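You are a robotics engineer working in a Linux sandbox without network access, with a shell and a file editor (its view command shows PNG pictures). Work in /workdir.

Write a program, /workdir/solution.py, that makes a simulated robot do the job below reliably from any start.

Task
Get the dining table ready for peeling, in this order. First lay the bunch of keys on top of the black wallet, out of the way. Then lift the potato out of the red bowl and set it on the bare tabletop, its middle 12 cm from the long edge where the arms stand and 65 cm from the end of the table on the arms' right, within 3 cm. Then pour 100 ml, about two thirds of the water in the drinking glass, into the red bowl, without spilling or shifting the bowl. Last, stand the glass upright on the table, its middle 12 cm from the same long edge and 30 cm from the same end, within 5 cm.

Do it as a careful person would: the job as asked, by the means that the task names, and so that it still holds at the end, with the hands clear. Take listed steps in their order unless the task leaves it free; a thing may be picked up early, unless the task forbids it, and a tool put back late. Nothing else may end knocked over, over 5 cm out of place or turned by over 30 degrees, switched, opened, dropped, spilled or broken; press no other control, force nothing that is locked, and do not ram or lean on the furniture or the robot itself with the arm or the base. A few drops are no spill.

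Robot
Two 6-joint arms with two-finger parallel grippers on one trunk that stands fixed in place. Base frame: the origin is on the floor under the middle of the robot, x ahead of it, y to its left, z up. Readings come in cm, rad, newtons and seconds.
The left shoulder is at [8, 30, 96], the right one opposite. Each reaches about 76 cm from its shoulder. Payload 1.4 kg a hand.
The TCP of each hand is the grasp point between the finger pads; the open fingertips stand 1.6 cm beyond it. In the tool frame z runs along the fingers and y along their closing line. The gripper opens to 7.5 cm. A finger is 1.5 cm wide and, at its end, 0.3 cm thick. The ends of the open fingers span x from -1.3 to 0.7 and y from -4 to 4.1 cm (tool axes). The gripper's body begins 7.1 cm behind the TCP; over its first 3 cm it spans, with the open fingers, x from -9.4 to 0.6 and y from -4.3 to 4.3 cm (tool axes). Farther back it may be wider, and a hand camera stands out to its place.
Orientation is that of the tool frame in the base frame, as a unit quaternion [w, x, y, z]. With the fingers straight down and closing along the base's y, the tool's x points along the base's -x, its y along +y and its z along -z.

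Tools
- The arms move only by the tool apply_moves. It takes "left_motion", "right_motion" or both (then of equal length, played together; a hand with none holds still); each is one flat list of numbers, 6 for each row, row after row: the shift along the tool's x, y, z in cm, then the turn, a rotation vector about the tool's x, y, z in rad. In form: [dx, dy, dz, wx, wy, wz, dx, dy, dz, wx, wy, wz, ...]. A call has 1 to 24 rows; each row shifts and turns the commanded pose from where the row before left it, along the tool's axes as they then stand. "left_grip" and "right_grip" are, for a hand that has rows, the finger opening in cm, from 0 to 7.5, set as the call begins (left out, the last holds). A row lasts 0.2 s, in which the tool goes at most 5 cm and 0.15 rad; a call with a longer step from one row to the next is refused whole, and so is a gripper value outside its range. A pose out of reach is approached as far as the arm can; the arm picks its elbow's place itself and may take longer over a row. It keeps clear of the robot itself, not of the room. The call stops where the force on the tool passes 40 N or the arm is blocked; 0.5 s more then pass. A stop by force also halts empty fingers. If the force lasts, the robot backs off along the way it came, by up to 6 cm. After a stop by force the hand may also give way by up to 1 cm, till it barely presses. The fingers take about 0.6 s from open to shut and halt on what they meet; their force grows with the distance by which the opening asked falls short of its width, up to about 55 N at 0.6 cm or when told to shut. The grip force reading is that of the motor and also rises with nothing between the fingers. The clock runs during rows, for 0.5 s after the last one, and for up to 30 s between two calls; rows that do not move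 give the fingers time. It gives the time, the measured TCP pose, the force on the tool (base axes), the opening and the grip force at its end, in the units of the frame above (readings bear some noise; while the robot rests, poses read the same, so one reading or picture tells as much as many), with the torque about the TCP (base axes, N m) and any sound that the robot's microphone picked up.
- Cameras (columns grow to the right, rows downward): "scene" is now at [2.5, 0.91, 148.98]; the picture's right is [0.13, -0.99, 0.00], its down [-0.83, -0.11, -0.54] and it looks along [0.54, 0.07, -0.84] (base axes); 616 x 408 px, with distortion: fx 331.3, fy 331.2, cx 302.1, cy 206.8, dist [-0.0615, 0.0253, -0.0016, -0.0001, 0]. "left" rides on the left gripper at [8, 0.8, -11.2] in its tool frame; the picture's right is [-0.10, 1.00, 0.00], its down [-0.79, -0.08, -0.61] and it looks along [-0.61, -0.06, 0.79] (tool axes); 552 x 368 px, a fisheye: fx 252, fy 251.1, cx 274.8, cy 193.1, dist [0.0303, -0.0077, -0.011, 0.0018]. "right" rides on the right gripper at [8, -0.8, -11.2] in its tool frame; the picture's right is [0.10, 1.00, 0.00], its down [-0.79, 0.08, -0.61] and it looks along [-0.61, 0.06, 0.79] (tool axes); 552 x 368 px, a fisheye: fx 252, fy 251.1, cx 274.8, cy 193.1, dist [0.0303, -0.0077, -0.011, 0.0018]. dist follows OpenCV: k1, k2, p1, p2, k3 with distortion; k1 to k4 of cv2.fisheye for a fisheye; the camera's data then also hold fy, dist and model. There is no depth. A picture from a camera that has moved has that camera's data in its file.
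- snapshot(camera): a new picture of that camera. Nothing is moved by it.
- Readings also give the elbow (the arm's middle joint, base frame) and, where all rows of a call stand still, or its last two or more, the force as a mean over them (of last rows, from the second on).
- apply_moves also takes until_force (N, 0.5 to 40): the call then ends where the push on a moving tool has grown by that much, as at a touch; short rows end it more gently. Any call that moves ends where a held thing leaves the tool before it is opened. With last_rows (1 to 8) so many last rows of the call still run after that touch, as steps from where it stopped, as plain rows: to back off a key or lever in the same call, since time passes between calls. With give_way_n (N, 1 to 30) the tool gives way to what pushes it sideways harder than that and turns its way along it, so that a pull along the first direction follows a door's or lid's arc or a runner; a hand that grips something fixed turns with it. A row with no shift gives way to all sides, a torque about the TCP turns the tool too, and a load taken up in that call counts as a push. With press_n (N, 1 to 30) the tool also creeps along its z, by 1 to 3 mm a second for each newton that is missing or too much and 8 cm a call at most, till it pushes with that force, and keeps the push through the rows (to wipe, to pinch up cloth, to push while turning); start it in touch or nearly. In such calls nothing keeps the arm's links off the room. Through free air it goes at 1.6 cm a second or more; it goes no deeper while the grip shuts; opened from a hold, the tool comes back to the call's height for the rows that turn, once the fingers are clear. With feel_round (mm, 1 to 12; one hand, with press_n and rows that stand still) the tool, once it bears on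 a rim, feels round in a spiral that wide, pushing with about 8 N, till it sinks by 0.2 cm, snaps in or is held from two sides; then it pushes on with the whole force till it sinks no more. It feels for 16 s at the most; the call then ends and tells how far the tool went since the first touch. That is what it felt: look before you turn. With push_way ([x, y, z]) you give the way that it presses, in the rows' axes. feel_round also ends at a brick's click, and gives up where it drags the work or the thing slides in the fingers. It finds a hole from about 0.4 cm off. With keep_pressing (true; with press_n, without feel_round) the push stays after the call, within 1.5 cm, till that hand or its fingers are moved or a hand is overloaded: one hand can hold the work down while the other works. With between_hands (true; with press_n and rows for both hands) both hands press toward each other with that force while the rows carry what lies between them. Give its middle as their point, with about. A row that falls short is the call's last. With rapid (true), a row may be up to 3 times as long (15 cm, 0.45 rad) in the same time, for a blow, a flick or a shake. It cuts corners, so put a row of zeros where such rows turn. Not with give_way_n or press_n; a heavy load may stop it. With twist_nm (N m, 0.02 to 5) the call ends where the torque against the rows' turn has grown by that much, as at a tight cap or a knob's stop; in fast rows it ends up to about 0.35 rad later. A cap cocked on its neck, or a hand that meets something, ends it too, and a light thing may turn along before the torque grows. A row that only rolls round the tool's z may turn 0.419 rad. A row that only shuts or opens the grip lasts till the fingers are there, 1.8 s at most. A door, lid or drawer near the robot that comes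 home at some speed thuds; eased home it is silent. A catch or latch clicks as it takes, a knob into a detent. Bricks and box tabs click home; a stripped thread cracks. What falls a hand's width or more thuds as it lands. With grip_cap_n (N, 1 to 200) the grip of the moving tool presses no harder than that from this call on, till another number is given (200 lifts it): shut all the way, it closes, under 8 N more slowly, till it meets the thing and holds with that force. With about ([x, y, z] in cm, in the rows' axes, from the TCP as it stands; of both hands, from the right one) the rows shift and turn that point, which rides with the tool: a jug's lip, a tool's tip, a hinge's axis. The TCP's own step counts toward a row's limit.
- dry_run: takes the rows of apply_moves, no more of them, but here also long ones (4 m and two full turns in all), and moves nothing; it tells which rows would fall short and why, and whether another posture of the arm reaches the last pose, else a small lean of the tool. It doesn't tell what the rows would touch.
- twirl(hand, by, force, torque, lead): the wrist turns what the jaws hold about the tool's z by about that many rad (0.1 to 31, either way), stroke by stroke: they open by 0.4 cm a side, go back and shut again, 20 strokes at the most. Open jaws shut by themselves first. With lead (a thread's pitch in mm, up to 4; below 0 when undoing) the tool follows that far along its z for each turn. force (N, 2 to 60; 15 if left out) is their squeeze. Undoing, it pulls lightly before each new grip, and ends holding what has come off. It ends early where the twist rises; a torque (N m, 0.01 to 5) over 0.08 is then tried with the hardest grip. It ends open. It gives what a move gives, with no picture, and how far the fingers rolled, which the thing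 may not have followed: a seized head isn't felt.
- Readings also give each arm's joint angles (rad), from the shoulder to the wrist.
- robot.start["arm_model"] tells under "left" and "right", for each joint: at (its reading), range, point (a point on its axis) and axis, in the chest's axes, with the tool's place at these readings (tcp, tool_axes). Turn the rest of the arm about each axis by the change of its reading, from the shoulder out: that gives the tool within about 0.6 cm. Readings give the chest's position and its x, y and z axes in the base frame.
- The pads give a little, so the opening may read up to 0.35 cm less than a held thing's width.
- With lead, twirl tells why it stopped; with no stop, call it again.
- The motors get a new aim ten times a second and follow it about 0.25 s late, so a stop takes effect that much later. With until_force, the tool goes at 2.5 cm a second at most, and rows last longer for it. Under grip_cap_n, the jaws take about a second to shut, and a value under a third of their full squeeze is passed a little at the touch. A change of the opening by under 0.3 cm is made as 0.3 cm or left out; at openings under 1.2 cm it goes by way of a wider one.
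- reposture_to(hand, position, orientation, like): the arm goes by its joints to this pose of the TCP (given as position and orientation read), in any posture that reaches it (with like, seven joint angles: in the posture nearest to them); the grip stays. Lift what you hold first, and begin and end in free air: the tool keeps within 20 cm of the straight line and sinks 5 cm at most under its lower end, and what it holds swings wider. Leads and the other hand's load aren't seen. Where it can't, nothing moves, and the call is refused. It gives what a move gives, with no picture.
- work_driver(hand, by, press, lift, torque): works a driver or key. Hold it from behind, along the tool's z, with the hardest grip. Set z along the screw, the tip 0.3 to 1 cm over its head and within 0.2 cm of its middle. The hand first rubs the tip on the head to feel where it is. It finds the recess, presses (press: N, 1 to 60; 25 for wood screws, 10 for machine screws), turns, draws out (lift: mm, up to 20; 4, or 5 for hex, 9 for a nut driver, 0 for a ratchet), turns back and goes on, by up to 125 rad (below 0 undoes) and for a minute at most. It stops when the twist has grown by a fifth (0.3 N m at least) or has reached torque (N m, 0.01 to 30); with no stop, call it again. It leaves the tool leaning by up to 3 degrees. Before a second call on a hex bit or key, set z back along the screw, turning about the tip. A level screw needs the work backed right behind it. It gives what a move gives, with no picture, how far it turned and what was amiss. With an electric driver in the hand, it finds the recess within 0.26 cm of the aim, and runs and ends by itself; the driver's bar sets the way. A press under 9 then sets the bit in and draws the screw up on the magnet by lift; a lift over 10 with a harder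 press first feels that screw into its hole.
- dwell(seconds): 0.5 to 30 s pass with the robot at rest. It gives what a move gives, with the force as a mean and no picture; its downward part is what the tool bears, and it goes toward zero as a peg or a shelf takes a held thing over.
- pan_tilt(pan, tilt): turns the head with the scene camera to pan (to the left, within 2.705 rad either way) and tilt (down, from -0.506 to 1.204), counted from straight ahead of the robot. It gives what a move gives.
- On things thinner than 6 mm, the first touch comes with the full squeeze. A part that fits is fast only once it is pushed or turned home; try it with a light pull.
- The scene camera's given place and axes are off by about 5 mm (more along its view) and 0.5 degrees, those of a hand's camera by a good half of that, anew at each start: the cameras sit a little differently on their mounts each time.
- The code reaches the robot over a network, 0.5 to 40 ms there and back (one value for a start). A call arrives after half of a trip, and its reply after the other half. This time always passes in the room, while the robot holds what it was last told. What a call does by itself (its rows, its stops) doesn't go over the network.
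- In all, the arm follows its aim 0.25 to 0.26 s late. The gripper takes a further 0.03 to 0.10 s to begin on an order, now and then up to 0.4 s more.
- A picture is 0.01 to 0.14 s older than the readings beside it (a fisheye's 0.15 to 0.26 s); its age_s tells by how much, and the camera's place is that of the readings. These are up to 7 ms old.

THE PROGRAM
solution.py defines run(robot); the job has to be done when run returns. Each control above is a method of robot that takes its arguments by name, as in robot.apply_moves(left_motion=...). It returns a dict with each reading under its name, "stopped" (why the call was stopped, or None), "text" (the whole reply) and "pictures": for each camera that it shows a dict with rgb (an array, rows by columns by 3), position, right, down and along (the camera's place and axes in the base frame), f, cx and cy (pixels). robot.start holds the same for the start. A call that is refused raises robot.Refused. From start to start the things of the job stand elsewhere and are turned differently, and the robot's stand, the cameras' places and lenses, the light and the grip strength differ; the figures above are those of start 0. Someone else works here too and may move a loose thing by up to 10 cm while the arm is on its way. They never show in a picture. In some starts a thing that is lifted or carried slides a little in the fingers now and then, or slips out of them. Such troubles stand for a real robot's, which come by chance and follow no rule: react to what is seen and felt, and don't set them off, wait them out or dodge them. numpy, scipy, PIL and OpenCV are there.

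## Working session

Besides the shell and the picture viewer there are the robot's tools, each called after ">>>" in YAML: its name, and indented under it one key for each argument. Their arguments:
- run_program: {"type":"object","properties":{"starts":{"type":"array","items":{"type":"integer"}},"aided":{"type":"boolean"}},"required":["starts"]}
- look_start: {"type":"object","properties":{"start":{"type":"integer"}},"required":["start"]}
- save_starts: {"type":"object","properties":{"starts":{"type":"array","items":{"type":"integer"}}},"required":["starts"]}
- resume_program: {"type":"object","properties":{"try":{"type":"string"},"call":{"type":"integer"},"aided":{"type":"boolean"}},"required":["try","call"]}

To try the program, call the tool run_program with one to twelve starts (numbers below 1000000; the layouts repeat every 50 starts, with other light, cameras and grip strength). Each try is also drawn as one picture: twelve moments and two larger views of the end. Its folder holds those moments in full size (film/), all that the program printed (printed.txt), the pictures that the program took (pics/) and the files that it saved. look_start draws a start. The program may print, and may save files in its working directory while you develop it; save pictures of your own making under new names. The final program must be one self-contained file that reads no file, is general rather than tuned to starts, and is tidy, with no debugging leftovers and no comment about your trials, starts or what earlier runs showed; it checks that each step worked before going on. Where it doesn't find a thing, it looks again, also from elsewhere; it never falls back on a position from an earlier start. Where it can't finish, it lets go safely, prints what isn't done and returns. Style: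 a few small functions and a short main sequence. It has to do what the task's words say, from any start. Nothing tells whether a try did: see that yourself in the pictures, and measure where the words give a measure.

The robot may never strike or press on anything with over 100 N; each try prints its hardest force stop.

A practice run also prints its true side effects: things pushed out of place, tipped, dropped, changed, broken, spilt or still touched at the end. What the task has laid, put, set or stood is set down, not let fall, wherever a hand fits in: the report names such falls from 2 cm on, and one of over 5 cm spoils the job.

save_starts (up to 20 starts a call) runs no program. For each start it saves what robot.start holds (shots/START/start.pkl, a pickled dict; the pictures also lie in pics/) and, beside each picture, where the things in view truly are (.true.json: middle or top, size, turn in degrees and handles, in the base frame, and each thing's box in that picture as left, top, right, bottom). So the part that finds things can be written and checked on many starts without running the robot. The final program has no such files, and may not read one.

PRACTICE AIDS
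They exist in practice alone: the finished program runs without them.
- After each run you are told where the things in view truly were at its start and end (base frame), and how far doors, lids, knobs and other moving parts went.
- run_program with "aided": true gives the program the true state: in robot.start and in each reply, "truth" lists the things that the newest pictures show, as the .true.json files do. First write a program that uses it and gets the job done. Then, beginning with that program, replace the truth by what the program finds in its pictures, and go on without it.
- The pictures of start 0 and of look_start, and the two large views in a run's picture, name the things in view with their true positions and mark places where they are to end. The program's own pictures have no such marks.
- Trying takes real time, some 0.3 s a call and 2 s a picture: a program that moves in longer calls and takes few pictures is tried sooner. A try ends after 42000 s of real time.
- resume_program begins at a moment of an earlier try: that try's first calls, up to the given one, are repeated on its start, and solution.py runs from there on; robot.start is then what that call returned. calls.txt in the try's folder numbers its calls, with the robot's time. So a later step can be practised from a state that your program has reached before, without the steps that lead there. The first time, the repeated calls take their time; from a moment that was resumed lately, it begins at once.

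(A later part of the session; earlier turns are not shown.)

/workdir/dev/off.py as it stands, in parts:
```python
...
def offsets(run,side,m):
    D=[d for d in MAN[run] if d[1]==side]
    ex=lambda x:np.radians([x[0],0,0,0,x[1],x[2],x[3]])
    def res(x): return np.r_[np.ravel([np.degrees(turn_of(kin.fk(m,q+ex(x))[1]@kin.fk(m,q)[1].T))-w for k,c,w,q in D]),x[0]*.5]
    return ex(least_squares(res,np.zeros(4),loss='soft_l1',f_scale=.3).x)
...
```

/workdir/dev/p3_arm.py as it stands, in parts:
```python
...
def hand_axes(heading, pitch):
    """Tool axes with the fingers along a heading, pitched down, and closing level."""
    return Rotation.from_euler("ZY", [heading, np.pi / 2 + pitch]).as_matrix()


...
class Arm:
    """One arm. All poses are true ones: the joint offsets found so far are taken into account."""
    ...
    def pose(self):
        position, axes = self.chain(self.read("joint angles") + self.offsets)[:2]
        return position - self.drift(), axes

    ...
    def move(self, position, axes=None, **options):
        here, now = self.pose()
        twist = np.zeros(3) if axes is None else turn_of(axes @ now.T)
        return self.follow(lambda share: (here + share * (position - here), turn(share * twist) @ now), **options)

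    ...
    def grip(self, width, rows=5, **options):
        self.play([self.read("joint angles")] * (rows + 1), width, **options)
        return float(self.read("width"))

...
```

>>> resume_program:
  try: "022_start12"
  call: 97
  aided: true

```text
start 12: the program ran to its end; ended at 201 s after 24 calls; force stops 0; side effects: none; picture: runs/025_start12/film.png
truly, at the start (base frame, cm): bunch of keys middle [58.8, 16.9, 79.3], turned -148.0 degrees; wallet middle [71.1, 28.3, 79.9], turned 84.0 degrees; potato middle [66.0, -18.0, 81.7], turned 180.0 degrees; dining table top [92.0, 5.0, 79.0], turned -180.0 degrees; glass middle [74.3, -34.9, 84.5], turned 173.0 degrees; bowl middle [66.0, -18.0, 82.0], turned -180.0 degrees
truly, at the end (base frame, cm): bunch of keys middle [71.9, 28.2, 81.1], turned -116.0 degrees; wallet middle [71.1, 28.3, 79.9], turned 84.0 degrees; potato middle [62.8, 0.5, 81.2], turned -152.0 degrees; dining table top [92.0, 5.0, 79.0], turned -180.0 degrees; glass middle [74.3, -35.0, 84.5], turned 173.0 degrees; bowl middle [66.0, -18.0, 82.0], turned 180.0 degrees
2.22] [-0.6, -0.8, 0.8] 7.47 [([74.3, -34.9, 84.5], 0)] None
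back 170.3 [-0.084, 1.004, 0.0, 1.3, -0.185, 1.539, 0.038] [70.52, -34.77, 82.01] [4.3, 0.8, -0.5] 7.47 [([74.3, -34.9, 84.5], 0)] None
fwd  172.0 [-0.082, 1.292, 0.0, 0.709, 0.18, 1.538, 0.038] [75.18, -35.01, 81.24] [-1.3, 0.3, 0.8] 7.47 [([74.3, -34.9, 84.5], 0)] None
grip 173.9 [-0.082, 1.285, 0.0, 0.695, 0.113, 1.538, 0.04] [76.63, -35.07, 83.41] [8.4, -0.8, 2.0] 6.45 [([74.2, -34.9, 84.5], 1)] None
open 175.7 [-0.082, 1.276, 0.0, 0.73, 0.129, 1.538, 0.038] [75.77, -35.02, 82.24] [-0.1, 0.4, 0.7] 7.47 [([74.3, -34.9, 84.5], 0)] None
back 177.4 [-0.086, 1.009, 0.0, 1.295, -0.164, 1.534, 0.04] [70.27, -34.7, 81.52] [2.1, 0.7, -0.3] 7.47 [([74.3, -34.9, 84.5], 0)] None
fwd  179.1 [-0.082, 1.285, 0.0, 0.719, 0.161, 1.539, 0.04] [75.34, -35.01, 81.51] [3.9, -0.6, 2.0] 7.47 [([74.3, -34.9, 84.5], 0)] None
grip 181.0 [-0.082, 1.29, 0.0, 0.693, 0.122, 1.538, 0.038] [76.48, -35.13, 83.0] [12.7, -0.7, 1.6] 6.45 [([74.3, -34.9, 84.5], 0)] None
open 182.8 [-0.082, 1.288, 0.0, 0.716, 0.138, 1.538, 0.038] [75.77, -35.02, 81.84] [3.7, -0.2, 0.5] 7.5 [([74.3, -34.9, 84.5], 0)] None
back 184.5 [-0.086, 1.004, 0.0, 1.299, -0.18, 1.536, 0.038] [70.47, -34.72, 81.92] [0.8, 0.3, 0.7] 7.5 [([74.3, -34.9, 84.5], 0)] None
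fwd  186.4 [-0.084, 1.288, 0.0, 0.702, 0.166, 1.541, 0.038] [75.58, -35.17, 81.98] [1.5, 1.4, 0.7] 7.5 [([74.3, -34.9, 84.5], 0)] None
grip 188.8 [-0.082, 1.292, 0.0, 0.709, 0.152, 1.539, 0.038] [75.62, -35.02, 81.64] [1.2, -0.1, 0.3] 6.27 [([74.3, -35.0, 84.5], 0)] None
open 190.5 [-0.082, 1.285, 0.0, 0.735, 0.136, 1.538, 0.038] [75.46, -35.06, 81.36] [0.3, -0.1, 0.1] 7.47 [([74.3, -35.0, 84.5], 0)] None
back 192.2 [-0.086, 1.012, 0.0, 1.29, -0.168, 1.538, 0.04] [70.41, -34.73, 81.57] [1.5, -0.6, -0.1] 7.47 [([74.3, -35.0, 84.5], 0)] None
fwd  193.9 [-0.082, 1.283, 0.0, 0.717, 0.168, 1.538, 0.04] [75.3, -34.96, 81.56] [4.5, 0.0, 1.0] 7.47 [([74.3, -35.0, 84.5], 0)] None
grip 195.9 [-0.082, 1.285, 0.0, 0.7, 0.113, 1.539, 0.04] [76.55, -35.04, 83.26] [8.1, 0.2, 2.2] 6.45 [([74.3, -35.0, 84.5], 0)] None
open 197.6 [-0.082, 1.285, 0.0, 0.712, 0.14, 1.539, 0.04] [75.87, -34.97, 82.24] [3.0, -1.3, 2.0] 7.47 [([74.3, -35.0, 84.5], 0)] None
back 199.3 [-0.086, 1.007, 0.0, 1.293, -0.168, 1.534, 0.04] [70.4, -34.74, 81.71] [3.4, 0.8, -0.3] 7.47 [([74.3, -35.0, 84.5], 0)] None
fwd  201.1 [-0.082, 1.29, 0.0, 0.71, 0.171, 1.539, 0.04] [75.3, -35.01, 81.41] [6.1, 0.6, 1.4] 7.47 [([74.3, -35.0, 84.5], 0)] None
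```

```bash
cd /workdir/dev; cat ../runs/025_start12/printed.txt
```

```text
start 157.8 [-0.08, 1.285, 0.0, 0.721, 0.173, 1.545, 0.045] [75.11, -34.92, 81.23] [-4.9, 0.7, 1.9] 7.47 [([74.3, -34.9, 84.5], 0)] None
grip 159.7 [-0.082, 1.272, 0.0, 0.721, 0.086, 1.539, 0.042] [76.74, -35.06, 83.74] [10.5, -0.7, 1.5] 6.48 [([74.2, -34.9, 84.5], 1)] None
open 161.4 [-0.08, 1.278, 0.0, 0.717, 0.133, 1.539, 0.04] [75.97, -34.97, 82.63] [4.4, -0.4, 1.1] 7.47 [([74.3, -34.9, 84.5], 0)] None
back 163.2 [-0.086, 1.004, 0.0, 1.307, -0.183, 1.536, 0.04] [70.27, -34.71, 81.61] [0.1, 0.6, -0.2] 7.47 [([74.3, -34.9, 84.5], 0)] None
fwd  164.9 [-0.082, 1.288, 0.0, 0.717, 0.166, 1.538, 0.04] [75.26, -35.0, 81.32] [6.8, -1.7, -0.3] 7.47 [([74.3, -34.9, 84.5], 0)] None
grip 166.8 [-0.082, 1.281, 0.0, 0.691, 0.098, 1.538, 0.037] [77.02, -35.13, 84.19] [12.3, -0.9, 1.9] 6.48 [([74.2, -34.9, 84.5], 1)] None
open 168.5 [-0.08, 1.278, 0.0, 0.724, 0.138, 1.543, 0.04] [75.74, -35.0, 82.22] [-0.6, -0.8, 0.8] 7.47 [([74.3, -34.9, 84.5], 0)] None
back 170.3 [-0.084, 1.004, 0.0, 1.3, -0.185, 1.539, 0.038] [70.52, -34.77, 82.01] [4.3, 0.8, -0.5] 7.47 [([74.3, -34.9, 84.5], 0)] None
fwd  172.0 [-0.082, 1.292, 0.0, 0.709, 0.18, 1.538, 0.038] [75.18, -35.01, 81.24] [-1.3, 0.3, 0.8] 7.47 [([74.3, -34.9, 84.5], 0)] None
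grip 173.9 [-0.082, 1.285, 0.0, 0.695, 0.113, 1.538, 0.04] [76.63, -35.07, 83.41] [8.4, -0.8, 2.0] 6.45 [([74.2, -34.9, 84.5], 1)] None
open 175.7 [-0.082, 1.276, 0.0, 0.73, 0.129, 1.538, 0.038] [75.77, -35.02, 82.24] [-0.1, 0.4, 0.7] 7.47 [([74.3, -34.9, 84.5], 0)] None
back 177.4 [-0.086, 1.009, 0.0, 1.295, -0.164, 1.534, 0.04] [70.27, -34.7, 81.52] [2.1, 0.7, -0.3] 7.47 [([74.3, -34.9, 84.5], 0)] None
fwd  179.1 [-0.082, 1.285, 0.0, 0.719, 0.161, 1.539, 0.04] [75.34, -35.01, 81.51] [3.9, -0.6, 2.0] 7.47 [([74.3, -34.9, 84.5], 0)] None
grip 181.0 [-0.082, 1.29, 0.0, 0.693, 0.122, 1.538, 0.038] [76.48, -35.13, 83.0] [12.7, -0.7, 1.6] 6.45 [([74.3, -34.9, 84.5], 0)] None
open 182.8 [-0.082, 1.288, 0.0, 0.716, 0.138, 1.538, 0.038] [75.77, -35.02, 81.84] [3.7, -0.2, 0.5] 7.5 [([74.3, -34.9, 84.5], 0)] None
back 184.5 [-0.086, 1.004, 0.0, 1.299, -0.18, 1.536, 0.038] [70.47, -34.72, 81.92] [0.8, 0.3, 0.7] 7.5 [([74.3, -34.9, 84.5], 0)] None
fwd  186.4 [-0.084, 1.288, 0.0, 0.702, 0.166, 1.541, 0.038] [75.58, -35.17, 81.98] [1.5, 1.4, 0.7] 7.5 [([74.3, -34.9, 84.5], 0)] None
grip 188.8 [-0.082, 1.292, 0.0, 0.709, 0.152, 1.539, 0.038] [75.62, -35.02, 81.64] [1.2, -0.1, 0.3] 6.27 [([74.3, -35.0, 84.5], 0)] None
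open 190.5 [-0.082, 1.285, 0.0, 0.735, 0.136, 1.538, 0.038] [75.46, -35.06, 81.36] [0.3, -0.1, 0.1] 7.47 [([74.3, -35.0, 84.5], 0)] None
back 192.2 [-0.086, 1.012, 0.0, 1.29, -0.168, 1.538, 0.04] [70.41, -34.73, 81.57] [1.5, -0.6, -0.1] 7.47 [([74.3, -35.0, 84.5], 0)] None
fwd  193.9 [-0.082, 1.283, 0.0, 0.717, 0.168, 1.538, 0.04] [75.3, -34.96, 81.56] [4.5, 0.0, 1.0] 7.47 [([74.3, -35.0, 84.5], 0)] None
grip 195.9 [-0.082, 1.285, 0.0, 0.7, 0.113, 1.539, 0.04] [76.55, -35.04, 83.26] [8.1, 0.2, 2.2] 6.45 [([74.3, -35.0, 84.5], 0)] None
open 197.6 [-0.082, 1.285, 0.0, 0.712, 0.14, 1.539, 0.04] [75.87, -34.97, 82.24] [3.0, -1.3, 2.0] 7.47 [([74.3, -35.0, 84.5], 0)] None
back 199.3 [-0.086, 1.007, 0.0, 1.293, -0.168, 1.534, 0.04] [70.4, -34.74, 81.71] [3.4, 0.8, -0.3] 7.47 [([74.3, -35.0, 84.5], 0)] None
fwd  201.1 [-0.082, 1.29, 0.0, 0.71, 0.171, 1.539, 0.04] [75.3, -35.01, 81.41] [6.1, 0.6, 1.4] 7.47 [([74.3, -35.0, 84.5], 0)] None
```

```bash
cd /workdir/dev; cat > x1.py <<'E'
import numpy as np
R97=np.array([[-0.239,0.004,0.338,0.001,0,-0.001],[-0.597,0.01,0.844,0.003,-0.001,-0.002],[-0.77,0.06,1.093,0.002,-0.001,-0.002],[-0.772,0.09,1.099,0,-0.001,-0.002],[-0.587,0.067,0.839,0,-0.001,-0.002],[-0.237,0.026,0.339,0,0,-0.001]])
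def run(robot):
    def sh(tag,o):
        t=[(t['centre'],t['tilt']) for t in o.get('truth') or [] if t['name']=='glass']
        print(tag,o['time'],o['right_joint angles'],o['right_position'],o['right_contact_force'],o['right_width'],o['right_gripper_force'],t,o['stopped'])
    sh('start',robot.start)
    def trial(tag,*grips):
        for g in grips: sh(tag+str(g),robot.apply_moves(right_motion=[0]*30,right_grip=g[0],grip_cap_n=g[1]))
        robot.apply_moves(right_motion=[0]*30,right_grip=7.5)
        robot.apply_moves(right_motion=(-R97[::-1]).ravel().tolist())
        sh('fwd ',robot.apply_moves(right_motion=R97.ravel().tolist()))
    for i in range(2): trial('two ',(0,6),(0,35))
    for i in range(2): trial('width ',(6.8,200),(6.4,200),(6.0,200),(5.7,200))
    for i in range(2): trial('full ',(0,200))
    robot.apply_moves(right_motion=[-0.41,0,-0.29,0,0,0]*3)
    for i in range(3): trial('high ',(0,35))
E
cp x1.py ../solution.py
```

```text
(no output)
```

>>> resume_program:
  try: "022_start12"
  call: 97
  aided: true

```text
start 12: the program ran to its end; ended at 236 s after 45 calls; force stops 0; side effects: none; picture: runs/026_start12/film.png
truly, at the start (base frame, cm): bunch of keys middle [58.8, 16.9, 79.3], turned -148.0 degrees; wallet middle [71.1, 28.3, 79.9], turned 84.0 degrees; potato middle [66.0, -18.0, 81.7], turned 180.0 degrees; dining table top [92.0, 5.0, 79.0], turned -180.0 degrees; glass middle [74.3, -34.9, 84.5], turned 173.0 degrees; bowl middle [66.0, -18.0, 82.0], turned -180.0 degrees
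truly, at the end (base frame, cm): bunch of keys middle [71.9, 28.2, 81.1], turned -116.0 degrees; wallet middle [71.1, 28.3, 79.9], turned 84.0 degrees; potato middle [62.8, 0.5, 81.2], turned -152.0 degrees; dining table top [92.0, 5.0, 79.0], turned -180.0 degrees; glass middle [74.3, -35.0, 84.5], turned 173.0 degrees; bowl middle [66.0, -18.0, 82.0], turned 180.0 degrees
], 0)] None
width (5.7, 200) 182.6 [-0.082, 1.292, 0.0, 0.728, 0.152, 1.539, 0.04] [75.21, -35.04, 80.84] [3.2, 0.1, 0.6] 6.15 31.5 [([74.3, -35.0, 84.5], 0)] None
fwd  188.0 [-0.082, 1.283, 0.0, 0.724, 0.164, 1.538, 0.04] [75.2, -34.98, 81.45] [-3.6, -0.1, 1.1] 7.5 0.0 [([74.3, -35.0, 84.5], 0)] None
width (6.8, 200) 189.7 [-0.084, 1.286, 0.0, 0.723, 0.159, 1.538, 0.04] [75.3, -35.03, 81.37] [1.7, -0.7, -0.2] 6.81 0.1 [([74.3, -35.0, 84.5], 0)] None
width (6.4, 200) 191.4 [-0.084, 1.286, 0.0, 0.719, 0.161, 1.538, 0.04] [75.31, -35.04, 81.36] [1.3, -1.2, 0.8] 6.39 0.0 [([74.3, -35.0, 84.5], 0)] None
width (6.0, 200) 192.9 [-0.082, 1.288, 0.0, 0.717, 0.161, 1.538, 0.04] [75.32, -35.02, 81.36] [0.7, -0.3, -0.5] 6.24 16.3 [([74.3, -35.0, 84.5], 0)] None
width (5.7, 200) 194.7 [-0.082, 1.288, 0.0, 0.717, 0.162, 1.538, 0.038] [75.33, -34.98, 81.36] [1.0, 0.3, 0.9] 6.21 32.4 [([74.3, -35.0, 84.5], 0)] None
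fwd  199.7 [-0.082, 1.299, 0.0, 0.698, 0.187, 1.541, 0.04] [75.17, -35.03, 81.08] [1.6, 0.1, 0.1] 7.5 0.1 [([74.3, -35.0, 84.5], 0)] None
full (0, 200) 201.4 [-0.08, 1.288, 0.0, 0.677, 0.106, 1.541, 0.038] [77.09, -35.08, 84.15] [13.3, -1.5, 2.3] 6.45 54.9 [([74.2, -35.0, 84.5], 1)] None
fwd  206.6 [-0.082, 1.292, 0.0, 0.71, 0.178, 1.536, 0.042] [75.16, -34.89, 81.15] [-1.5, -0.1, 1.5] 7.44 0.2 [([74.3, -35.0, 84.5], 0)] None
full (0, 200) 208.3 [-0.084, 1.272, 0.0, 0.707, 0.082, 1.539, 0.04] [77.0, -35.29, 84.36] [14.4, -1.1, 1.8] 6.45 54.9 [([74.2, -35.0, 84.6], 1)] None
fwd  213.9 [-0.082, 1.283, 0.0, 0.724, 0.161, 1.538, 0.04] [75.26, -35.04, 81.46] [1.7, -0.9, 0.4] 7.47 0.0 [([74.3, -35.0, 84.5], 0)] None
high (0, 35) 216.9 [-0.082, 1.279, 0.0, 0.703, 0.185, 1.538, 0.04] [75.34, -35.04, 82.15] [9.1, -0.4, 0.5] 6.3 31.3 [([74.3, -35.0, 84.5], 0)] None
fwd  222.1 [-0.084, 1.258, 0.0, 0.717, 0.197, 1.539, 0.042] [75.12, -35.08, 82.75] [4.8, -0.2, 0.5] 7.5 0.2 [([74.3, -35.0, 84.5], 0)] None
high (0, 35) 224.1 [-0.084, 1.243, 0.0, 0.709, 0.126, 1.538, 0.038] [76.64, -35.23, 85.43] [7.5, -1.3, 2.1] 6.57 32.7 [([74.2, -35.0, 84.6], 1)] None
fwd  229.2 [-0.084, 1.258, 0.0, 0.714, 0.199, 1.539, 0.04] [75.15, -35.04, 82.79] [-2.4, 0.5, 0.4] 7.5 0.0 [([74.3, -35.0, 84.5], 0)] None
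high (0, 35) 231.2 [-0.084, 1.25, 0.0, 0.688, 0.122, 1.538, 0.037] [77.03, -35.22, 85.97] [10.8, -2.0, 2.1] 6.57 32.5 [([74.3, -35.0, 84.5], 0)] None
fwd  236.2 [-0.084, 1.262, 0.0, 0.712, 0.202, 1.539, 0.042] [75.1, -35.04, 82.61] [-1.2, 0.6, 1.6] 7.5 0.1 [([74.3, -35.0, 84.5], 0)] None
```

```bash
cd /workdir/dev; cat ../runs/026_start12/printed.txt
```

```text
start 157.8 [-0.08, 1.285, 0.0, 0.721, 0.173, 1.545, 0.045] [75.11, -34.92, 81.23] [-4.9, 0.7, 1.9] 7.47 0.1 [([74.3, -34.9, 84.5], 0)] None
two (0, 6) 160.1 [-0.082, 1.285, 0.0, 0.719, 0.147, 1.539, 0.044] [75.59, -34.97, 81.72] [5.6, -0.4, 0.2] 6.33 7.2 [([74.3, -35.0, 84.5], 0)] None
two (0, 35) 161.6 [-0.08, 1.288, 0.0, 0.714, 0.148, 1.541, 0.044] [75.62, -34.95, 81.72] [3.8, -0.9, 0.3] 6.3 31.4 [([74.3, -35.0, 84.5], 0)] None
fwd  166.8 [-0.08, 1.29, 0.0, 0.712, 0.173, 1.541, 0.042] [75.2, -34.86, 81.18] [-4.9, -0.3, 0.6] 7.5 0.0 [([74.3, -35.0, 84.5], 0)] None
two (0, 6) 169.1 [-0.082, 1.29, 0.0, 0.705, 0.138, 1.539, 0.042] [75.97, -35.06, 82.21] [7.1, -1.2, 1.3] 6.39 6.0 [([74.3, -35.0, 84.5], 0)] None
two (0, 35) 170.7 [-0.082, 1.288, 0.0, 0.709, 0.134, 1.539, 0.042] [75.97, -35.03, 82.2] [7.5, -1.3, 0.5] 6.36 30.4 [([74.3, -35.0, 84.5], 0)] None
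fwd  175.9 [-0.082, 1.295, 0.0, 0.705, 0.178, 1.539, 0.042] [75.2, -34.9, 81.07] [12.9, -1.4, -1.0] 7.44 0.1 [([74.3, -35.0, 84.5], 0)] None
width (6.8, 200) 177.6 [-0.08, 1.297, 0.0, 0.703, 0.171, 1.539, 0.04] [75.33, -34.96, 81.12] [8.8, -0.1, -0.1] 6.84 0.0 [([74.3, -35.0, 84.5], 0)] None
width (6.4, 200) 179.1 [-0.082, 1.293, 0.0, 0.726, 0.154, 1.539, 0.04] [75.22, -35.02, 80.84] [2.3, 0.1, -0.4] 6.36 0.1 [([74.3, -35.0, 84.5], 0)] None
width (6.0, 200) 180.6 [-0.082, 1.292, 0.0, 0.73, 0.152, 1.539, 0.04] [75.19, -35.03, 80.84] [2.8, -1.0, 0.1] 6.18 12.5 [([74.3, -35.0, 84.5], 0)] None
width (5.7, 200) 182.6 [-0.082, 1.292, 0.0, 0.728, 0.152, 1.539, 0.04] [75.21, -35.04, 80.84] [3.2, 0.1, 0.6] 6.15 31.5 [([74.3, -35.0, 84.5], 0)] None
fwd  188.0 [-0.082, 1.283, 0.0, 0.724, 0.164, 1.538, 0.04] [75.2, -34.98, 81.45] [-3.6, -0.1, 1.1] 7.5 0.0 [([74.3, -35.0, 84.5], 0)] None
width (6.8, 200) 189.7 [-0.084, 1.286, 0.0, 0.723, 0.159, 1.538, 0.04] [75.3, -35.03, 81.37] [1.7, -0.7, -0.2] 6.81 0.1 [([74.3, -35.0, 84.5], 0)] None
width (6.4, 200) 191.4 [-0.084, 1.286, 0.0, 0.719, 0.161, 1.538, 0.04] [75.31, -35.04, 81.36] [1.3, -1.2, 0.8] 6.39 0.0 [([74.3, -35.0, 84.5], 0)] None
width (6.0, 200) 192.9 [-0.082, 1.288, 0.0, 0.717, 0.161, 1.538, 0.04] [75.32, -35.02, 81.36] [0.7, -0.3, -0.5] 6.24 16.3 [([74.3, -35.0, 84.5], 0)] None
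width (5.7, 200) 194.7 [-0.082, 1.288, 0.0, 0.717, 0.162, 1.538, 0.038] [75.33, -34.98, 81.36] [1.0, 0.3, 0.9] 6.21 32.4 [([74.3, -35.0, 84.5], 0)] None
fwd  199.7 [-0.082, 1.299, 0.0, 0.698, 0.187, 1.541, 0.04] [75.17, -35.03, 81.08] [1.6, 0.1, 0.1] 7.5 0.1 [([74.3, -35.0, 84.5], 0)] None
full (0, 200) 201.4 [-0.08, 1.288, 0.0, 0.677, 0.106, 1.541, 0.038] [77.09, -35.08, 84.15] [13.3, -1.5, 2.3] 6.45 54.9 [([74.2, -35.0, 84.5], 1)] None
fwd  206.6 [-0.082, 1.292, 0.0, 0.71, 0.178, 1.536, 0.042] [75.16, -34.89, 81.15] [-1.5, -0.1, 1.5] 7.44 0.2 [([74.3, -35.0, 84.5], 0)] None
full (0, 200) 208.3 [-0.084, 1.272, 0.0, 0.707, 0.082, 1.539, 0.04] [77.0, -35.29, 84.36] [14.4, -1.1, 1.8] 6.45 54.9 [([74.2, -35.0, 84.6], 1)] None
fwd  213.9 [-0.082, 1.283, 0.0, 0.724, 0.161, 1.538, 0.04] [75.26, -35.04, 81.46] [1.7, -0.9, 0.4] 7.47 0.0 [([74.3, -35.0, 84.5], 0)] None
high (0, 35) 216.9 [-0.082, 1.279, 0.0, 0.703, 0.185, 1.538, 0.04] [75.34, -35.04, 82.15] [9.1, -0.4, 0.5] 6.3 31.3 [([74.3, -35.0, 84.5], 0)] None
fwd  222.1 [-0.084, 1.258, 0.0, 0.717, 0.197, 1.539, 0.042] [75.12, -35.08, 82.75] [4.8, -0.2, 0.5] 7.5 0.2 [([74.3, -35.0, 84.5], 0)] None
high (0, 35) 224.1 [-0.084, 1.243, 0.0, 0.709, 0.126, 1.538, 0.038] [76.64, -35.23, 85.43] [7.5, -1.3, 2.1] 6.57 32.7 [([74.2, -35.0, 84.6], 1)] None
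fwd  229.2 [-0.084, 1.258, 0.0, 0.714, 0.199, 1.539, 0.04] [75.15, -35.04, 82.79] [-2.4, 0.5, 0.4] 7.5 0.0 [([74.3, -35.0, 84.5], 0)] None
high (0, 35) 231.2 [-0.084, 1.25, 0.0, 0.688, 0.122, 1.538, 0.037] [77.03, -35.22, 85.97] [10.8, -2.0, 2.1] 6.57 32.5 [([74.3, -35.0, 84.5], 0)] None
fwd  236.2 [-0.084, 1.262, 0.0, 0.712, 0.202, 1.539, 0.042] [75.1, -35.04, 82.61] [-1.2, 0.6, 1.6] 7.5 0.1 [([74.3, -35.0, 84.5], 0)] None
```

```bash
cd /workdir/dev; cat > x1.py <<'E'
def run(robot):
    np.set_printoptions(precision=2,suppress=True,linewidth=170)
    a=Arm(robot,'right'); a.offsets[4]=np.radians(-6.8); a.offsets[6]=np.radians(-2.8)
    def sh(tag):
        o=a.state; t=[(t['centre'],t['tilt']) for t in o.get('truth') or [] if t['name']=='glass']
        p,A=a.pose()
        print(tag,o['time'],o['right_joint angles'][1:5],p,'%.1f'%np.degrees(-np.arcsin(A[2,2])),o['right_contact_force'],o['right_width'],t,o['stopped'])
    def dw():
        a.state=robot.dwell(seconds=.5); sh('   dwell')
    sh('start')
    for w in (6.5,6.1,5.7): a.grip(w,2,grip_cap_n=200)
    sh('gripped')
    p,A=a.pose()
    for i in range(4):
        a.move(p+[0,0,6],A,speed=5); sh('lift')
    dw()
    for i in range(2):
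        a.move(p+[-13,3,6],A,speed=8); sh('back'); dw()
        a.move(p+[0,0,6],A,speed=8); sh('fwd'); dw()
    a.move(p+[-11,0,2],A,speed=8); sh('back'); dw()
    for i in range(6):
        a.move(a.pose()[0]-[0,0,.8],speed=3); sh('down'); dw()
E
cat p1_see.py p2_things.py p3_arm.py x1.py > ../solution.py
```

```text
(no output)
```

>>> resume_program:
  try: "022_start12"
  call: 97
  aided: true

```text
start 12: the program ran to its end; ended at 197 s after 30 calls; force stops 0; side effects: glass is still touched; picture: runs/027_start12/film.png
truly, at the start (base frame, cm): bunch of keys middle [58.8, 16.9, 79.3], turned -148.0 degrees; wallet middle [71.1, 28.3, 79.9], turned 84.0 degrees; potato middle [66.0, -18.0, 81.7], turned 180.0 degrees; dining table top [92.0, 5.0, 79.0], turned -180.0 degrees; glass middle [74.3, -34.9, 84.5], turned 173.0 degrees; bowl middle [66.0, -18.0, 82.0], turned -180.0 degrees
truly, at the end (base frame, cm): bunch of keys middle [71.9, 28.2, 81.1], turned -116.0 degrees; wallet middle [71.1, 28.3, 79.9], turned 84.0 degrees; potato middle [62.8, 0.5, 81.2], turned -152.0 degrees; dining table top [92.0, 5.0, 79.0], turned -180.0 degrees; glass middle [64.9, -35.0, 84.9], turned 171.0 degrees; bowl middle [66.0, -18.0, 82.0], turned 180.0 degrees
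.0, -32.3, 87.7], 1)] None
fwd 174.0 [1.374, 0.0, 0.284, 0.464] [ 75.72 -35.04  91.31] 24.8 [5.7, 1.0, -6.7] 6.42 [([77.9, -34.8, 96.1], 8)] None
   dwell 175.0 [1.396, 0.0, 0.278, 0.478] [ 75.45 -35.02  89.74] 26.5 [3.8, 0.4, -6.5] 6.42 [([77.9, -34.8, 99.3], 12)] None
back 177.5 [0.538, 0.0, 1.805, -0.387] [ 62.35 -32.2   95.66] 15.3 [-9.4, -0.4, -2.8] 6.42 [([59.1, -32.2, 93.7], 12)] None
   dwell 178.6 [0.552, 0.0, 1.801, -0.384] [ 62.4  -32.2   94.97] 16.0 [-9.6, 0.1, -3.1] 6.42 [([60.4, -32.2, 91.2], 7)] None
fwd 180.9 [1.36, 0.0, 0.344, 0.438] [ 75.51 -35.    90.12] 25.9 [6.2, -0.8, -3.2] 6.42 [([77.5, -34.7, 94.2], 6)] None
   dwell 181.9 [1.422, 0.0, 0.311, 0.476] [ 74.86 -34.95  86.49] 29.8 [8.5, 0.2, -7.0] 6.42 [([77.6, -34.7, 95.1], 8)] None
back 183.9 [0.695, 0.0, 1.689, -0.438] [ 65.1  -35.11  92.61] 14.7 [-1.4, 1.4, -3.2] 6.42 [([62.0, -34.7, 93.5], 15)] None
   dwell 184.9 [0.677, 0.0, 1.705, -0.454] [ 64.93 -35.22  93.36] 13.6 [-10.1, 2.4, -1.3] 6.42 [([63.1, -34.8, 90.6], 11)] None
down 185.8 [0.733, 0.0, 1.707, -0.452] [ 64.61 -35.06  89.87] 17.1 [-8.6, 0.7, -1.8] 6.42 [([64.0, -34.9, 88.2], 8)] None
   dwell 186.8 [0.733, 0.0, 1.703, -0.452] [ 64.71 -35.07  90.04] 16.8 [-7.9, 0.9, -2.4] 6.42 [([64.1, -34.9, 88.4], 8)] None
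down 187.8 [0.756, 0.0, 1.693, -0.461] [ 64.91 -35.22  89.28] 17.1 [-5.8, 0.9, -1.3] 6.42 [([64.3, -34.9, 87.6], 8)] None
   dwell 188.8 [0.756, 0.0, 1.693, -0.461] [ 64.92 -35.09  89.28] 17.1 [-4.9, 1.3, -1.2] 6.42 [([64.3, -34.9, 87.6], 8)] None
down 189.7 [0.778, 0.0, 1.688, -0.478] [ 65.07 -35.23  88.53] 17.1 [-2.7, 0.8, -1.2] 6.42 [([64.5, -35.0, 86.9], 8)] None
   dwell 190.7 [0.778, 0.0, 1.688, -0.478] [ 65.07 -35.23  88.53] 17.1 [-3.6, 0.4, -0.8] 6.42 [([64.5, -35.0, 86.9], 8)] None
down 191.7 [0.798, 0.0, 1.686, -0.497] [ 65.17 -35.24  87.82] 17.0 [-3.9, 0.8, -1.3] 6.42 [([64.6, -35.0, 86.2], 8)] None
   dwell 192.7 [0.798, 0.0, 1.686, -0.497] [ 65.17 -35.24  87.82] 17.0 [-4.3, 0.6, -1.3] 6.42 [([64.6, -35.0, 86.2], 8)] None
down 193.6 [0.817, 0.0, 1.686, -0.517] [ 65.24 -35.13  87.11] 17.0 [-8.7, 1.2, 1.0] 6.42 [([64.7, -35.0, 85.5], 8)] None
   dwell 194.6 [0.817, 0.0, 1.686, -0.518] [ 65.24 -35.25  87.13] 16.9 [-4.7, 1.0, -0.4] 6.42 [([64.7, -35.0, 85.5], 8)] None
down 195.6 [0.84, 0.0, 1.679, -0.539] [ 65.45 -35.15  86.48] 16.6 [-1.7, -0.2, 0.4] 6.42 [([64.9, -35.0, 84.9], 9)] None
   dwell 196.6 [0.84, 0.0, 1.679, -0.539] [ 65.45 -35.15  86.48] 16.6 [-4.6, 1.0, -1.5] 6.42 [([64.9, -35.0, 84.9], 9)] None
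```

```bash
cd /workdir/dev; cat ../runs/027_start12/printed.txt
```

```text
start 157.8 [1.285, 0.0, 0.721, 0.173] [ 74.13 -35.07  83.74] 28.0 [-4.9, 0.7, 1.9] 7.47 [([74.3, -34.9, 84.5], 0)] None
gripped 161.0 [1.274, 0.0, 0.73, 0.072] [ 75.52 -35.17  86.11] 22.1 [1.3, 0.0, 0.6] 6.45 [([74.2, -34.9, 84.5], 1)] None
lift 162.9 [1.347, 0.0, 0.473, 0.49] [ 72.89 -34.91  84.45] 35.5 [15.6, -1.6, -6.5] 6.45 [([72.7, -34.8, 87.1], 5)] None
lift 165.2 [1.148, 0.0, 0.703, 0.18] [ 75.36 -35.22  93.99] 19.6 [-10.9, 0.9, -5.9] 6.45 [([73.2, -34.9, 91.1], 3)] None
lift 166.1 [1.286, 0.0, 0.503, 0.326] [ 75.53 -35.29  90.41] 24.4 [-7.9, 1.0, -3.0] 6.45 [([74.7, -35.0, 91.5], 3)] None
lift 167.0 [1.169, 0.0, 0.661, 0.188] [ 75.76 -35.05  94.29] 18.8 [-1.6, -0.5, -4.1] 6.45 [([73.6, -34.8, 93.1], 7)] None
   dwell 168.1 [1.147, 0.0, 0.681, 0.19] [ 75.53 -35.02  94.87] 18.8 [-18.2, 1.4, -4.0] 6.45 [([73.8, -34.9, 92.9], 5)] None
back 170.4 [0.641, 0.0, 1.756, -0.323] [ 62.48 -32.34  90.48] 22.0 [2.9, -1.9, -7.3] 6.45 [([58.4, -32.2, 84.7], 4)] None
   dwell 171.4 [0.641, 0.0, 1.772, -0.307] [ 61.83 -32.31  89.49] 23.9 [-4.8, -0.4, -6.1] 6.45 [([61.0, -32.3, 87.7], 1)] None
fwd 174.0 [1.374, 0.0, 0.284, 0.464] [ 75.72 -35.04  91.31] 24.8 [5.7, 1.0, -6.7] 6.42 [([77.9, -34.8, 96.1], 8)] None
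   dwell 175.0 [1.396, 0.0, 0.278, 0.478] [ 75.45 -35.02  89.74] 26.5 [3.8, 0.4, -6.5] 6.42 [([77.9, -34.8, 99.3], 12)] None
back 177.5 [0.538, 0.0, 1.805, -0.387] [ 62.35 -32.2   95.66] 15.3 [-9.4, -0.4, -2.8] 6.42 [([59.1, -32.2, 93.7], 12)] None
   dwell 178.6 [0.552, 0.0, 1.801, -0.384] [ 62.4  -32.2   94.97] 16.0 [-9.6, 0.1, -3.1] 6.42 [([60.4, -32.2, 91.2], 7)] None
fwd 180.9 [1.36, 0.0, 0.344, 0.438] [ 75.51 -35.    90.12] 25.9 [6.2, -0.8, -3.2] 6.42 [([77.5, -34.7, 94.2], 6)] None
   dwell 181.9 [1.422, 0.0, 0.311, 0.476] [ 74.86 -34.95  86.49] 29.8 [8.5, 0.2, -7.0] 6.42 [([77.6, -34.7, 95.1], 8)] None
back 183.9 [0.695, 0.0, 1.689, -0.438] [ 65.1  -35.11  92.61] 14.7 [-1.4, 1.4, -3.2] 6.42 [([62.0, -34.7, 93.5], 15)] None
   dwell 184.9 [0.677, 0.0, 1.705, -0.454] [ 64.93 -35.22  93.36] 13.6 [-10.1, 2.4, -1.3] 6.42 [([63.1, -34.8, 90.6], 11)] None
down 185.8 [0.733, 0.0, 1.707, -0.452] [ 64.61 -35.06  89.87] 17.1 [-8.6, 0.7, -1.8] 6.42 [([64.0, -34.9, 88.2], 8)] None
   dwell 186.8 [0.733, 0.0, 1.703, -0.452] [ 64.71 -35.07  90.04] 16.8 [-7.9, 0.9, -2.4] 6.42 [([64.1, -34.9, 88.4], 8)] None
down 187.8 [0.756, 0.0, 1.693, -0.461] [ 64.91 -35.22  89.28] 17.1 [-5.8, 0.9, -1.3] 6.42 [([64.3, -34.9, 87.6], 8)] None
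   dwell 188.8 [0.756, 0.0, 1.693, -0.461] [ 64.92 -35.09  89.28] 17.1 [-4.9, 1.3, -1.2] 6.42 [([64.3, -34.9, 87.6], 8)] None
down 189.7 [0.778, 0.0, 1.688, -0.478] [ 65.07 -35.23  88.53] 17.1 [-2.7, 0.8, -1.2] 6.42 [([64.5, -35.0, 86.9], 8)] None
   dwell 190.7 [0.778, 0.0, 1.688, -0.478] [ 65.07 -35.23  88.53] 17.1 [-3.6, 0.4, -0.8] 6.42 [([64.5, -35.0, 86.9], 8)] None
down 191.7 [0.798, 0.0, 1.686, -0.497] [ 65.17 -35.24  87.82] 17.0 [-3.9, 0.8, -1.3] 6.42 [([64.6, -35.0, 86.2], 8)] None
   dwell 192.7 [0.798, 0.0, 1.686, -0.497] [ 65.17 -35.24  87.82] 17.0 [-4.3, 0.6, -1.3] 6.42 [([64.6, -35.0, 86.2], 8)] None
down 193.6 [0.817, 0.0, 1.686, -0.517] [ 65.24 -35.13  87.11] 17.0 [-8.7, 1.2, 1.0] 6.42 [([64.7, -35.0, 85.5], 8)] None
   dwell 194.6 [0.817, 0.0, 1.686, -0.518] [ 65.24 -35.25  87.13] 16.9 [-4.7, 1.0, -0.4] 6.42 [([64.7, -35.0, 85.5], 8)] None
down 195.6 [0.84, 0.0, 1.679, -0.539] [ 65.45 -35.15  86.48] 16.6 [-1.7, -0.2, 0.4] 6.42 [([64.9, -35.0, 84.9], 9)] None
   dwell 196.6 [0.84, 0.0, 1.679, -0.539] [ 65.45 -35.15  86.48] 16.6 [-4.6, 1.0, -1.5] 6.42 [([64.9, -35.0, 84.9], 9)] None
```

```bash
cd /workdir/dev; cat > x1.py <<'E'
def run(robot):
    np.set_printoptions(precision=2,suppress=True,linewidth=170)
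    a=Arm(robot,'right'); a.offsets[4]=np.radians(-4.4); a.offsets[6]=np.radians(3.3)
    def sh(tag):
        o=a.state; t=[(t['centre'],t['tilt']) for t in o.get('truth') or [] if t['name']=='glass']
        p,A=a.pose()
        print(tag,o['time'],o['right_joint angles'][1:5],p,'%.1f'%np.degrees(-np.arcsin(A[2,2])),o['right_contact_force'],o['right_width'],t,o['stopped'])
    def dw():
        a.state=robot.dwell(seconds=.5); sh('   dwell')
    dw()
    p,A=np.array([75,-38,86.]),hand_axes(-0.1,0.46)
    a.move(a.pose()[0]+[0,0,6],speed=5); sh('lift'); dw()
    for i in range(2):
        a.move(p+[-13,0,6],A,speed=8); sh('back'); dw()
        a.move(p+[0,0,6],A,speed=8); sh('fwd'); dw(); dw()
        a.move(p+[0,0,8],A,speed=5); sh('up'); dw()
        a.move(p+[0,0,5],A,speed=5); sh('down'); dw()
E
cat p1_see.py p2_things.py p3_arm.py x1.py > ../solution.py
```

```text
(no output)
```

>>> resume_program:
  try: "022_start13"
  call: 98
  aided: true

```text
start 13: the program ran to its end; ended at 188 s after 21 calls; force stops 0; side effects: glass is still touched; picture: runs/028_start13/film.png
truly, at the start (base frame, cm): bunch of keys middle [63.9, 13.4, 79.3], turned -101.0 degrees; wallet middle [60.5, 28.3, 79.9], turned -76.0 degrees; potato middle [61.0, -18.0, 81.7], turned 180.0 degrees; dining table top [87.0, 5.0, 79.0], turned -180.0 degrees; glass middle [50.8, -46.6, 84.5], turned 167.0 degrees; bowl middle [61.0, -18.0, 82.0], turned -180.0 degrees; charging plug middle [79.8, 25.4, 79.4], turned -108.0 degrees
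truly, at the end (base frame, cm): bunch of keys middle [60.6, 27.4, 81.1], turned -76.0 degrees; wallet middle [60.5, 28.3, 79.9], turned -76.0 degrees; potato middle [57.4, -0.2, 81.2], turned -144.0 degrees; dining table top [87.0, 5.0, 79.0], turned -180.0 degrees; glass middle [74.4, -37.7, 91.7], turned -178.0 degrees; bowl middle [61.0, -18.0, 82.0], turned 180.0 degrees
1  93.03] 27.0 [0.2, 0.1, -6.0] 6.26 [([50.2, -46.3, 93.0], 2)] None
   dwell 161.7 [0.255, 0.0, 2.142, -0.278] [ 50.42 -46.61  93.03] 27.0 [0.3, 0.0, -6.7] 6.26 [([50.2, -46.3, 93.0], 2)] None
back 164.1 [0.567, 0.0, 1.703, -0.155] [ 61.87 -38.16  92.61] 26.8 [-7.7, 1.3, -3.5] 6.26 [([61.6, -37.9, 92.6], 2)] None
   dwell 165.1 [0.567, 0.0, 1.703, -0.155] [ 61.87 -38.16  92.61] 26.8 [-5.6, 0.2, -1.8] 6.26 [([61.6, -37.9, 92.6], 2)] None
fwd 167.4 [1.255, 0.0, 0.468, 0.415] [ 75.05 -38.17  91.5 ] 28.1 [-8.9, 0.4, -3.9] 6.26 [([76.2, -38.1, 95.9], 6)] None
   dwell 168.4 [1.288, 0.0, 0.443, 0.431] [ 74.95 -38.16  90.01] 29.5 [15.7, -2.4, -4.1] 6.26 [([76.2, -38.1, 97.4], 9)] None
   dwell 169.4 [1.285, 0.0, 0.445, 0.421] [ 75.1  -38.18  90.32] 28.8 [13.9, -1.9, -4.3] 6.26 [([74.9, -37.9, 93.1], 4)] None
up 170.8 [1.121, 0.0, 0.607, 0.314] [ 75.14 -37.89  96.55] 22.6 [-3.4, -0.5, -5.1] 6.26 [([73.4, -37.6, 94.5], 3)] None
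   dwell 171.8 [1.127, 0.0, 0.574, 0.36] [ 74.88 -37.93  96.7 ] 23.7 [7.5, -0.4, -3.0] 6.26 [([73.8, -37.6, 96.3], 5)] None
down 173.5 [1.241, 0.0, 0.546, 0.325] [ 75.43 -38.05  90.74] 26.6 [6.5, -0.3, -2.3] 6.26 [([74.4, -37.8, 90.5], 2)] None
   dwell 174.5 [1.241, 0.0, 0.548, 0.325] [ 75.4  -38.05  90.65] 26.7 [6.7, -0.8, -1.3] 6.26 [([74.4, -37.8, 90.4], 2)] None
back 177.4 [0.593, 0.0, 1.819, -0.18] [ 58.84 -37.44  86.98] 33.5 [-7.9, 0.6, -3.8] 6.26 [([57.3, -36.9, 85.6], 7)] stopped in row 9 (right hand): the arm was blocked; the commanded pose is now the measured one
   dwell 178.4 [0.592, 0.0, 1.812, -0.188] [ 59.2  -37.49  87.44] 32.5 [-6.1, 1.4, -2.8] 6.26 [([59.0, -37.1, 87.6], 4)] None
fwd 181.1 [1.281, 0.0, 0.412, 0.456] [ 75.01 -38.12  91.39] 28.7 [7.2, -1.4, -2.4] 6.26 [([76.3, -38.1, 96.1], 5)] None
   dwell 182.1 [1.299, 0.0, 0.442, 0.44] [ 74.76 -38.09  89.13] 30.6 [16.0, -3.0, -4.8] 6.26 [([76.0, -38.1, 96.2], 7)] None
   dwell 183.1 [1.297, 0.0, 0.442, 0.433] [ 74.88 -38.1   89.39] 30.0 [14.3, -2.1, -4.5] 6.26 [([74.5, -37.9, 91.8], 2)] None
up 184.7 [1.127, 0.0, 0.611, 0.34] [ 74.72 -38.01  95.43] 24.7 [-6.2, 0.6, -5.4] 6.26 [([73.3, -37.6, 94.2], 2)] None
   dwell 185.7 [1.122, 0.0, 0.616, 0.335] [ 74.73 -38.04  95.65] 24.4 [-6.2, 0.1, -5.7] 6.26 [([73.7, -37.7, 95.3], 4)] None
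down 187.2 [1.229, 0.0, 0.534, 0.332] [ 75.56 -37.91  91.98] 25.6 [-9.5, 0.7, -2.7] 6.26 [([74.4, -37.7, 91.8], 3)] None
   dwell 188.2 [1.229, 0.0, 0.534, 0.332] [ 75.56 -37.93  91.98] 25.6 [2.6, 0.2, -2.1] 6.26 [([74.4, -37.7, 91.7], 3)] None
```

```bash
cd /workdir/dev; cat ../runs/028_start13/printed.txt
```

```text
   dwell 158.8 [0.438, 0.0, 2.201, -0.501] [ 50.69 -46.72  86.4 ] 28.1 [1.1, -0.2, -5.4] 6.26 [([50.5, -46.4, 86.5], 1)] None
lift 160.7 [0.255, 0.0, 2.142, -0.278] [ 50.42 -46.61  93.03] 27.0 [0.2, 0.1, -6.0] 6.26 [([50.2, -46.3, 93.0], 2)] None
   dwell 161.7 [0.255, 0.0, 2.142, -0.278] [ 50.42 -46.61  93.03] 27.0 [0.3, 0.0, -6.7] 6.26 [([50.2, -46.3, 93.0], 2)] None
back 164.1 [0.567, 0.0, 1.703, -0.155] [ 61.87 -38.16  92.61] 26.8 [-7.7, 1.3, -3.5] 6.26 [([61.6, -37.9, 92.6], 2)] None
   dwell 165.1 [0.567, 0.0, 1.703, -0.155] [ 61.87 -38.16  92.61] 26.8 [-5.6, 0.2, -1.8] 6.26 [([61.6, -37.9, 92.6], 2)] None
fwd 167.4 [1.255, 0.0, 0.468, 0.415] [ 75.05 -38.17  91.5 ] 28.1 [-8.9, 0.4, -3.9] 6.26 [([76.2, -38.1, 95.9], 6)] None
   dwell 168.4 [1.288, 0.0, 0.443, 0.431] [ 74.95 -38.16  90.01] 29.5 [15.7, -2.4, -4.1] 6.26 [([76.2, -38.1, 97.4], 9)] None
   dwell 169.4 [1.285, 0.0, 0.445, 0.421] [ 75.1  -38.18  90.32] 28.8 [13.9, -1.9, -4.3] 6.26 [([74.9, -37.9, 93.1], 4)] None
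up 170.8 [1.121, 0.0, 0.607, 0.314] [ 75.14 -37.89  96.55] 22.6 [-3.4, -0.5, -5.1] 6.26 [([73.4, -37.6, 94.5], 3)] None
   dwell 171.8 [1.127, 0.0, 0.574, 0.36] [ 74.88 -37.93  96.7 ] 23.7 [7.5, -0.4, -3.0] 6.26 [([73.8, -37.6, 96.3], 5)] None
down 173.5 [1.241, 0.0, 0.546, 0.325] [ 75.43 -38.05  90.74] 26.6 [6.5, -0.3, -2.3] 6.26 [([74.4, -37.8, 90.5], 2)] None
   dwell 174.5 [1.241, 0.0, 0.548, 0.325] [ 75.4  -38.05  90.65] 26.7 [6.7, -0.8, -1.3] 6.26 [([74.4, -37.8, 90.4], 2)] None
back 177.4 [0.593, 0.0, 1.819, -0.18] [ 58.84 -37.44  86.98] 33.5 [-7.9, 0.6, -3.8] 6.26 [([57.3, -36.9, 85.6], 7)] stopped in row 9 (right hand): the arm was blocked; the commanded pose is now the measured one
   dwell 178.4 [0.592, 0.0, 1.812, -0.188] [ 59.2  -37.49  87.44] 32.5 [-6.1, 1.4, -2.8] 6.26 [([59.0, -37.1, 87.6], 4)] None
fwd 181.1 [1.281, 0.0, 0.412, 0.456] [ 75.01 -38.12  91.39] 28.7 [7.2, -1.4, -2.4] 6.26 [([76.3, -38.1, 96.1], 5)] None
   dwell 182.1 [1.299, 0.0, 0.442, 0.44] [ 74.76 -38.09  89.13] 30.6 [16.0, -3.0, -4.8] 6.26 [([76.0, -38.1, 96.2], 7)] None
   dwell 183.1 [1.297, 0.0, 0.442, 0.433] [ 74.88 -38.1   89.39] 30.0 [14.3, -2.1, -4.5] 6.26 [([74.5, -37.9, 91.8], 2)] None
up 184.7 [1.127, 0.0, 0.611, 0.34] [ 74.72 -38.01  95.43] 24.7 [-6.2, 0.6, -5.4] 6.26 [([73.3, -37.6, 94.2], 2)] None
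   dwell 185.7 [1.122, 0.0, 0.616, 0.335] [ 74.73 -38.04  95.65] 24.4 [-6.2, 0.1, -5.7] 6.26 [([73.7, -37.7, 95.3], 4)] None
down 187.2 [1.229, 0.0, 0.534, 0.332] [ 75.56 -37.91  91.98] 25.6 [-9.5, 0.7, -2.7] 6.26 [([74.4, -37.7, 91.8], 3)] None
   dwell 188.2 [1.229, 0.0, 0.534, 0.332] [ 75.56 -37.93  91.98] 25.6 [2.6, 0.2, -2.1] 6.26 [([74.4, -37.7, 91.7], 3)] None
```

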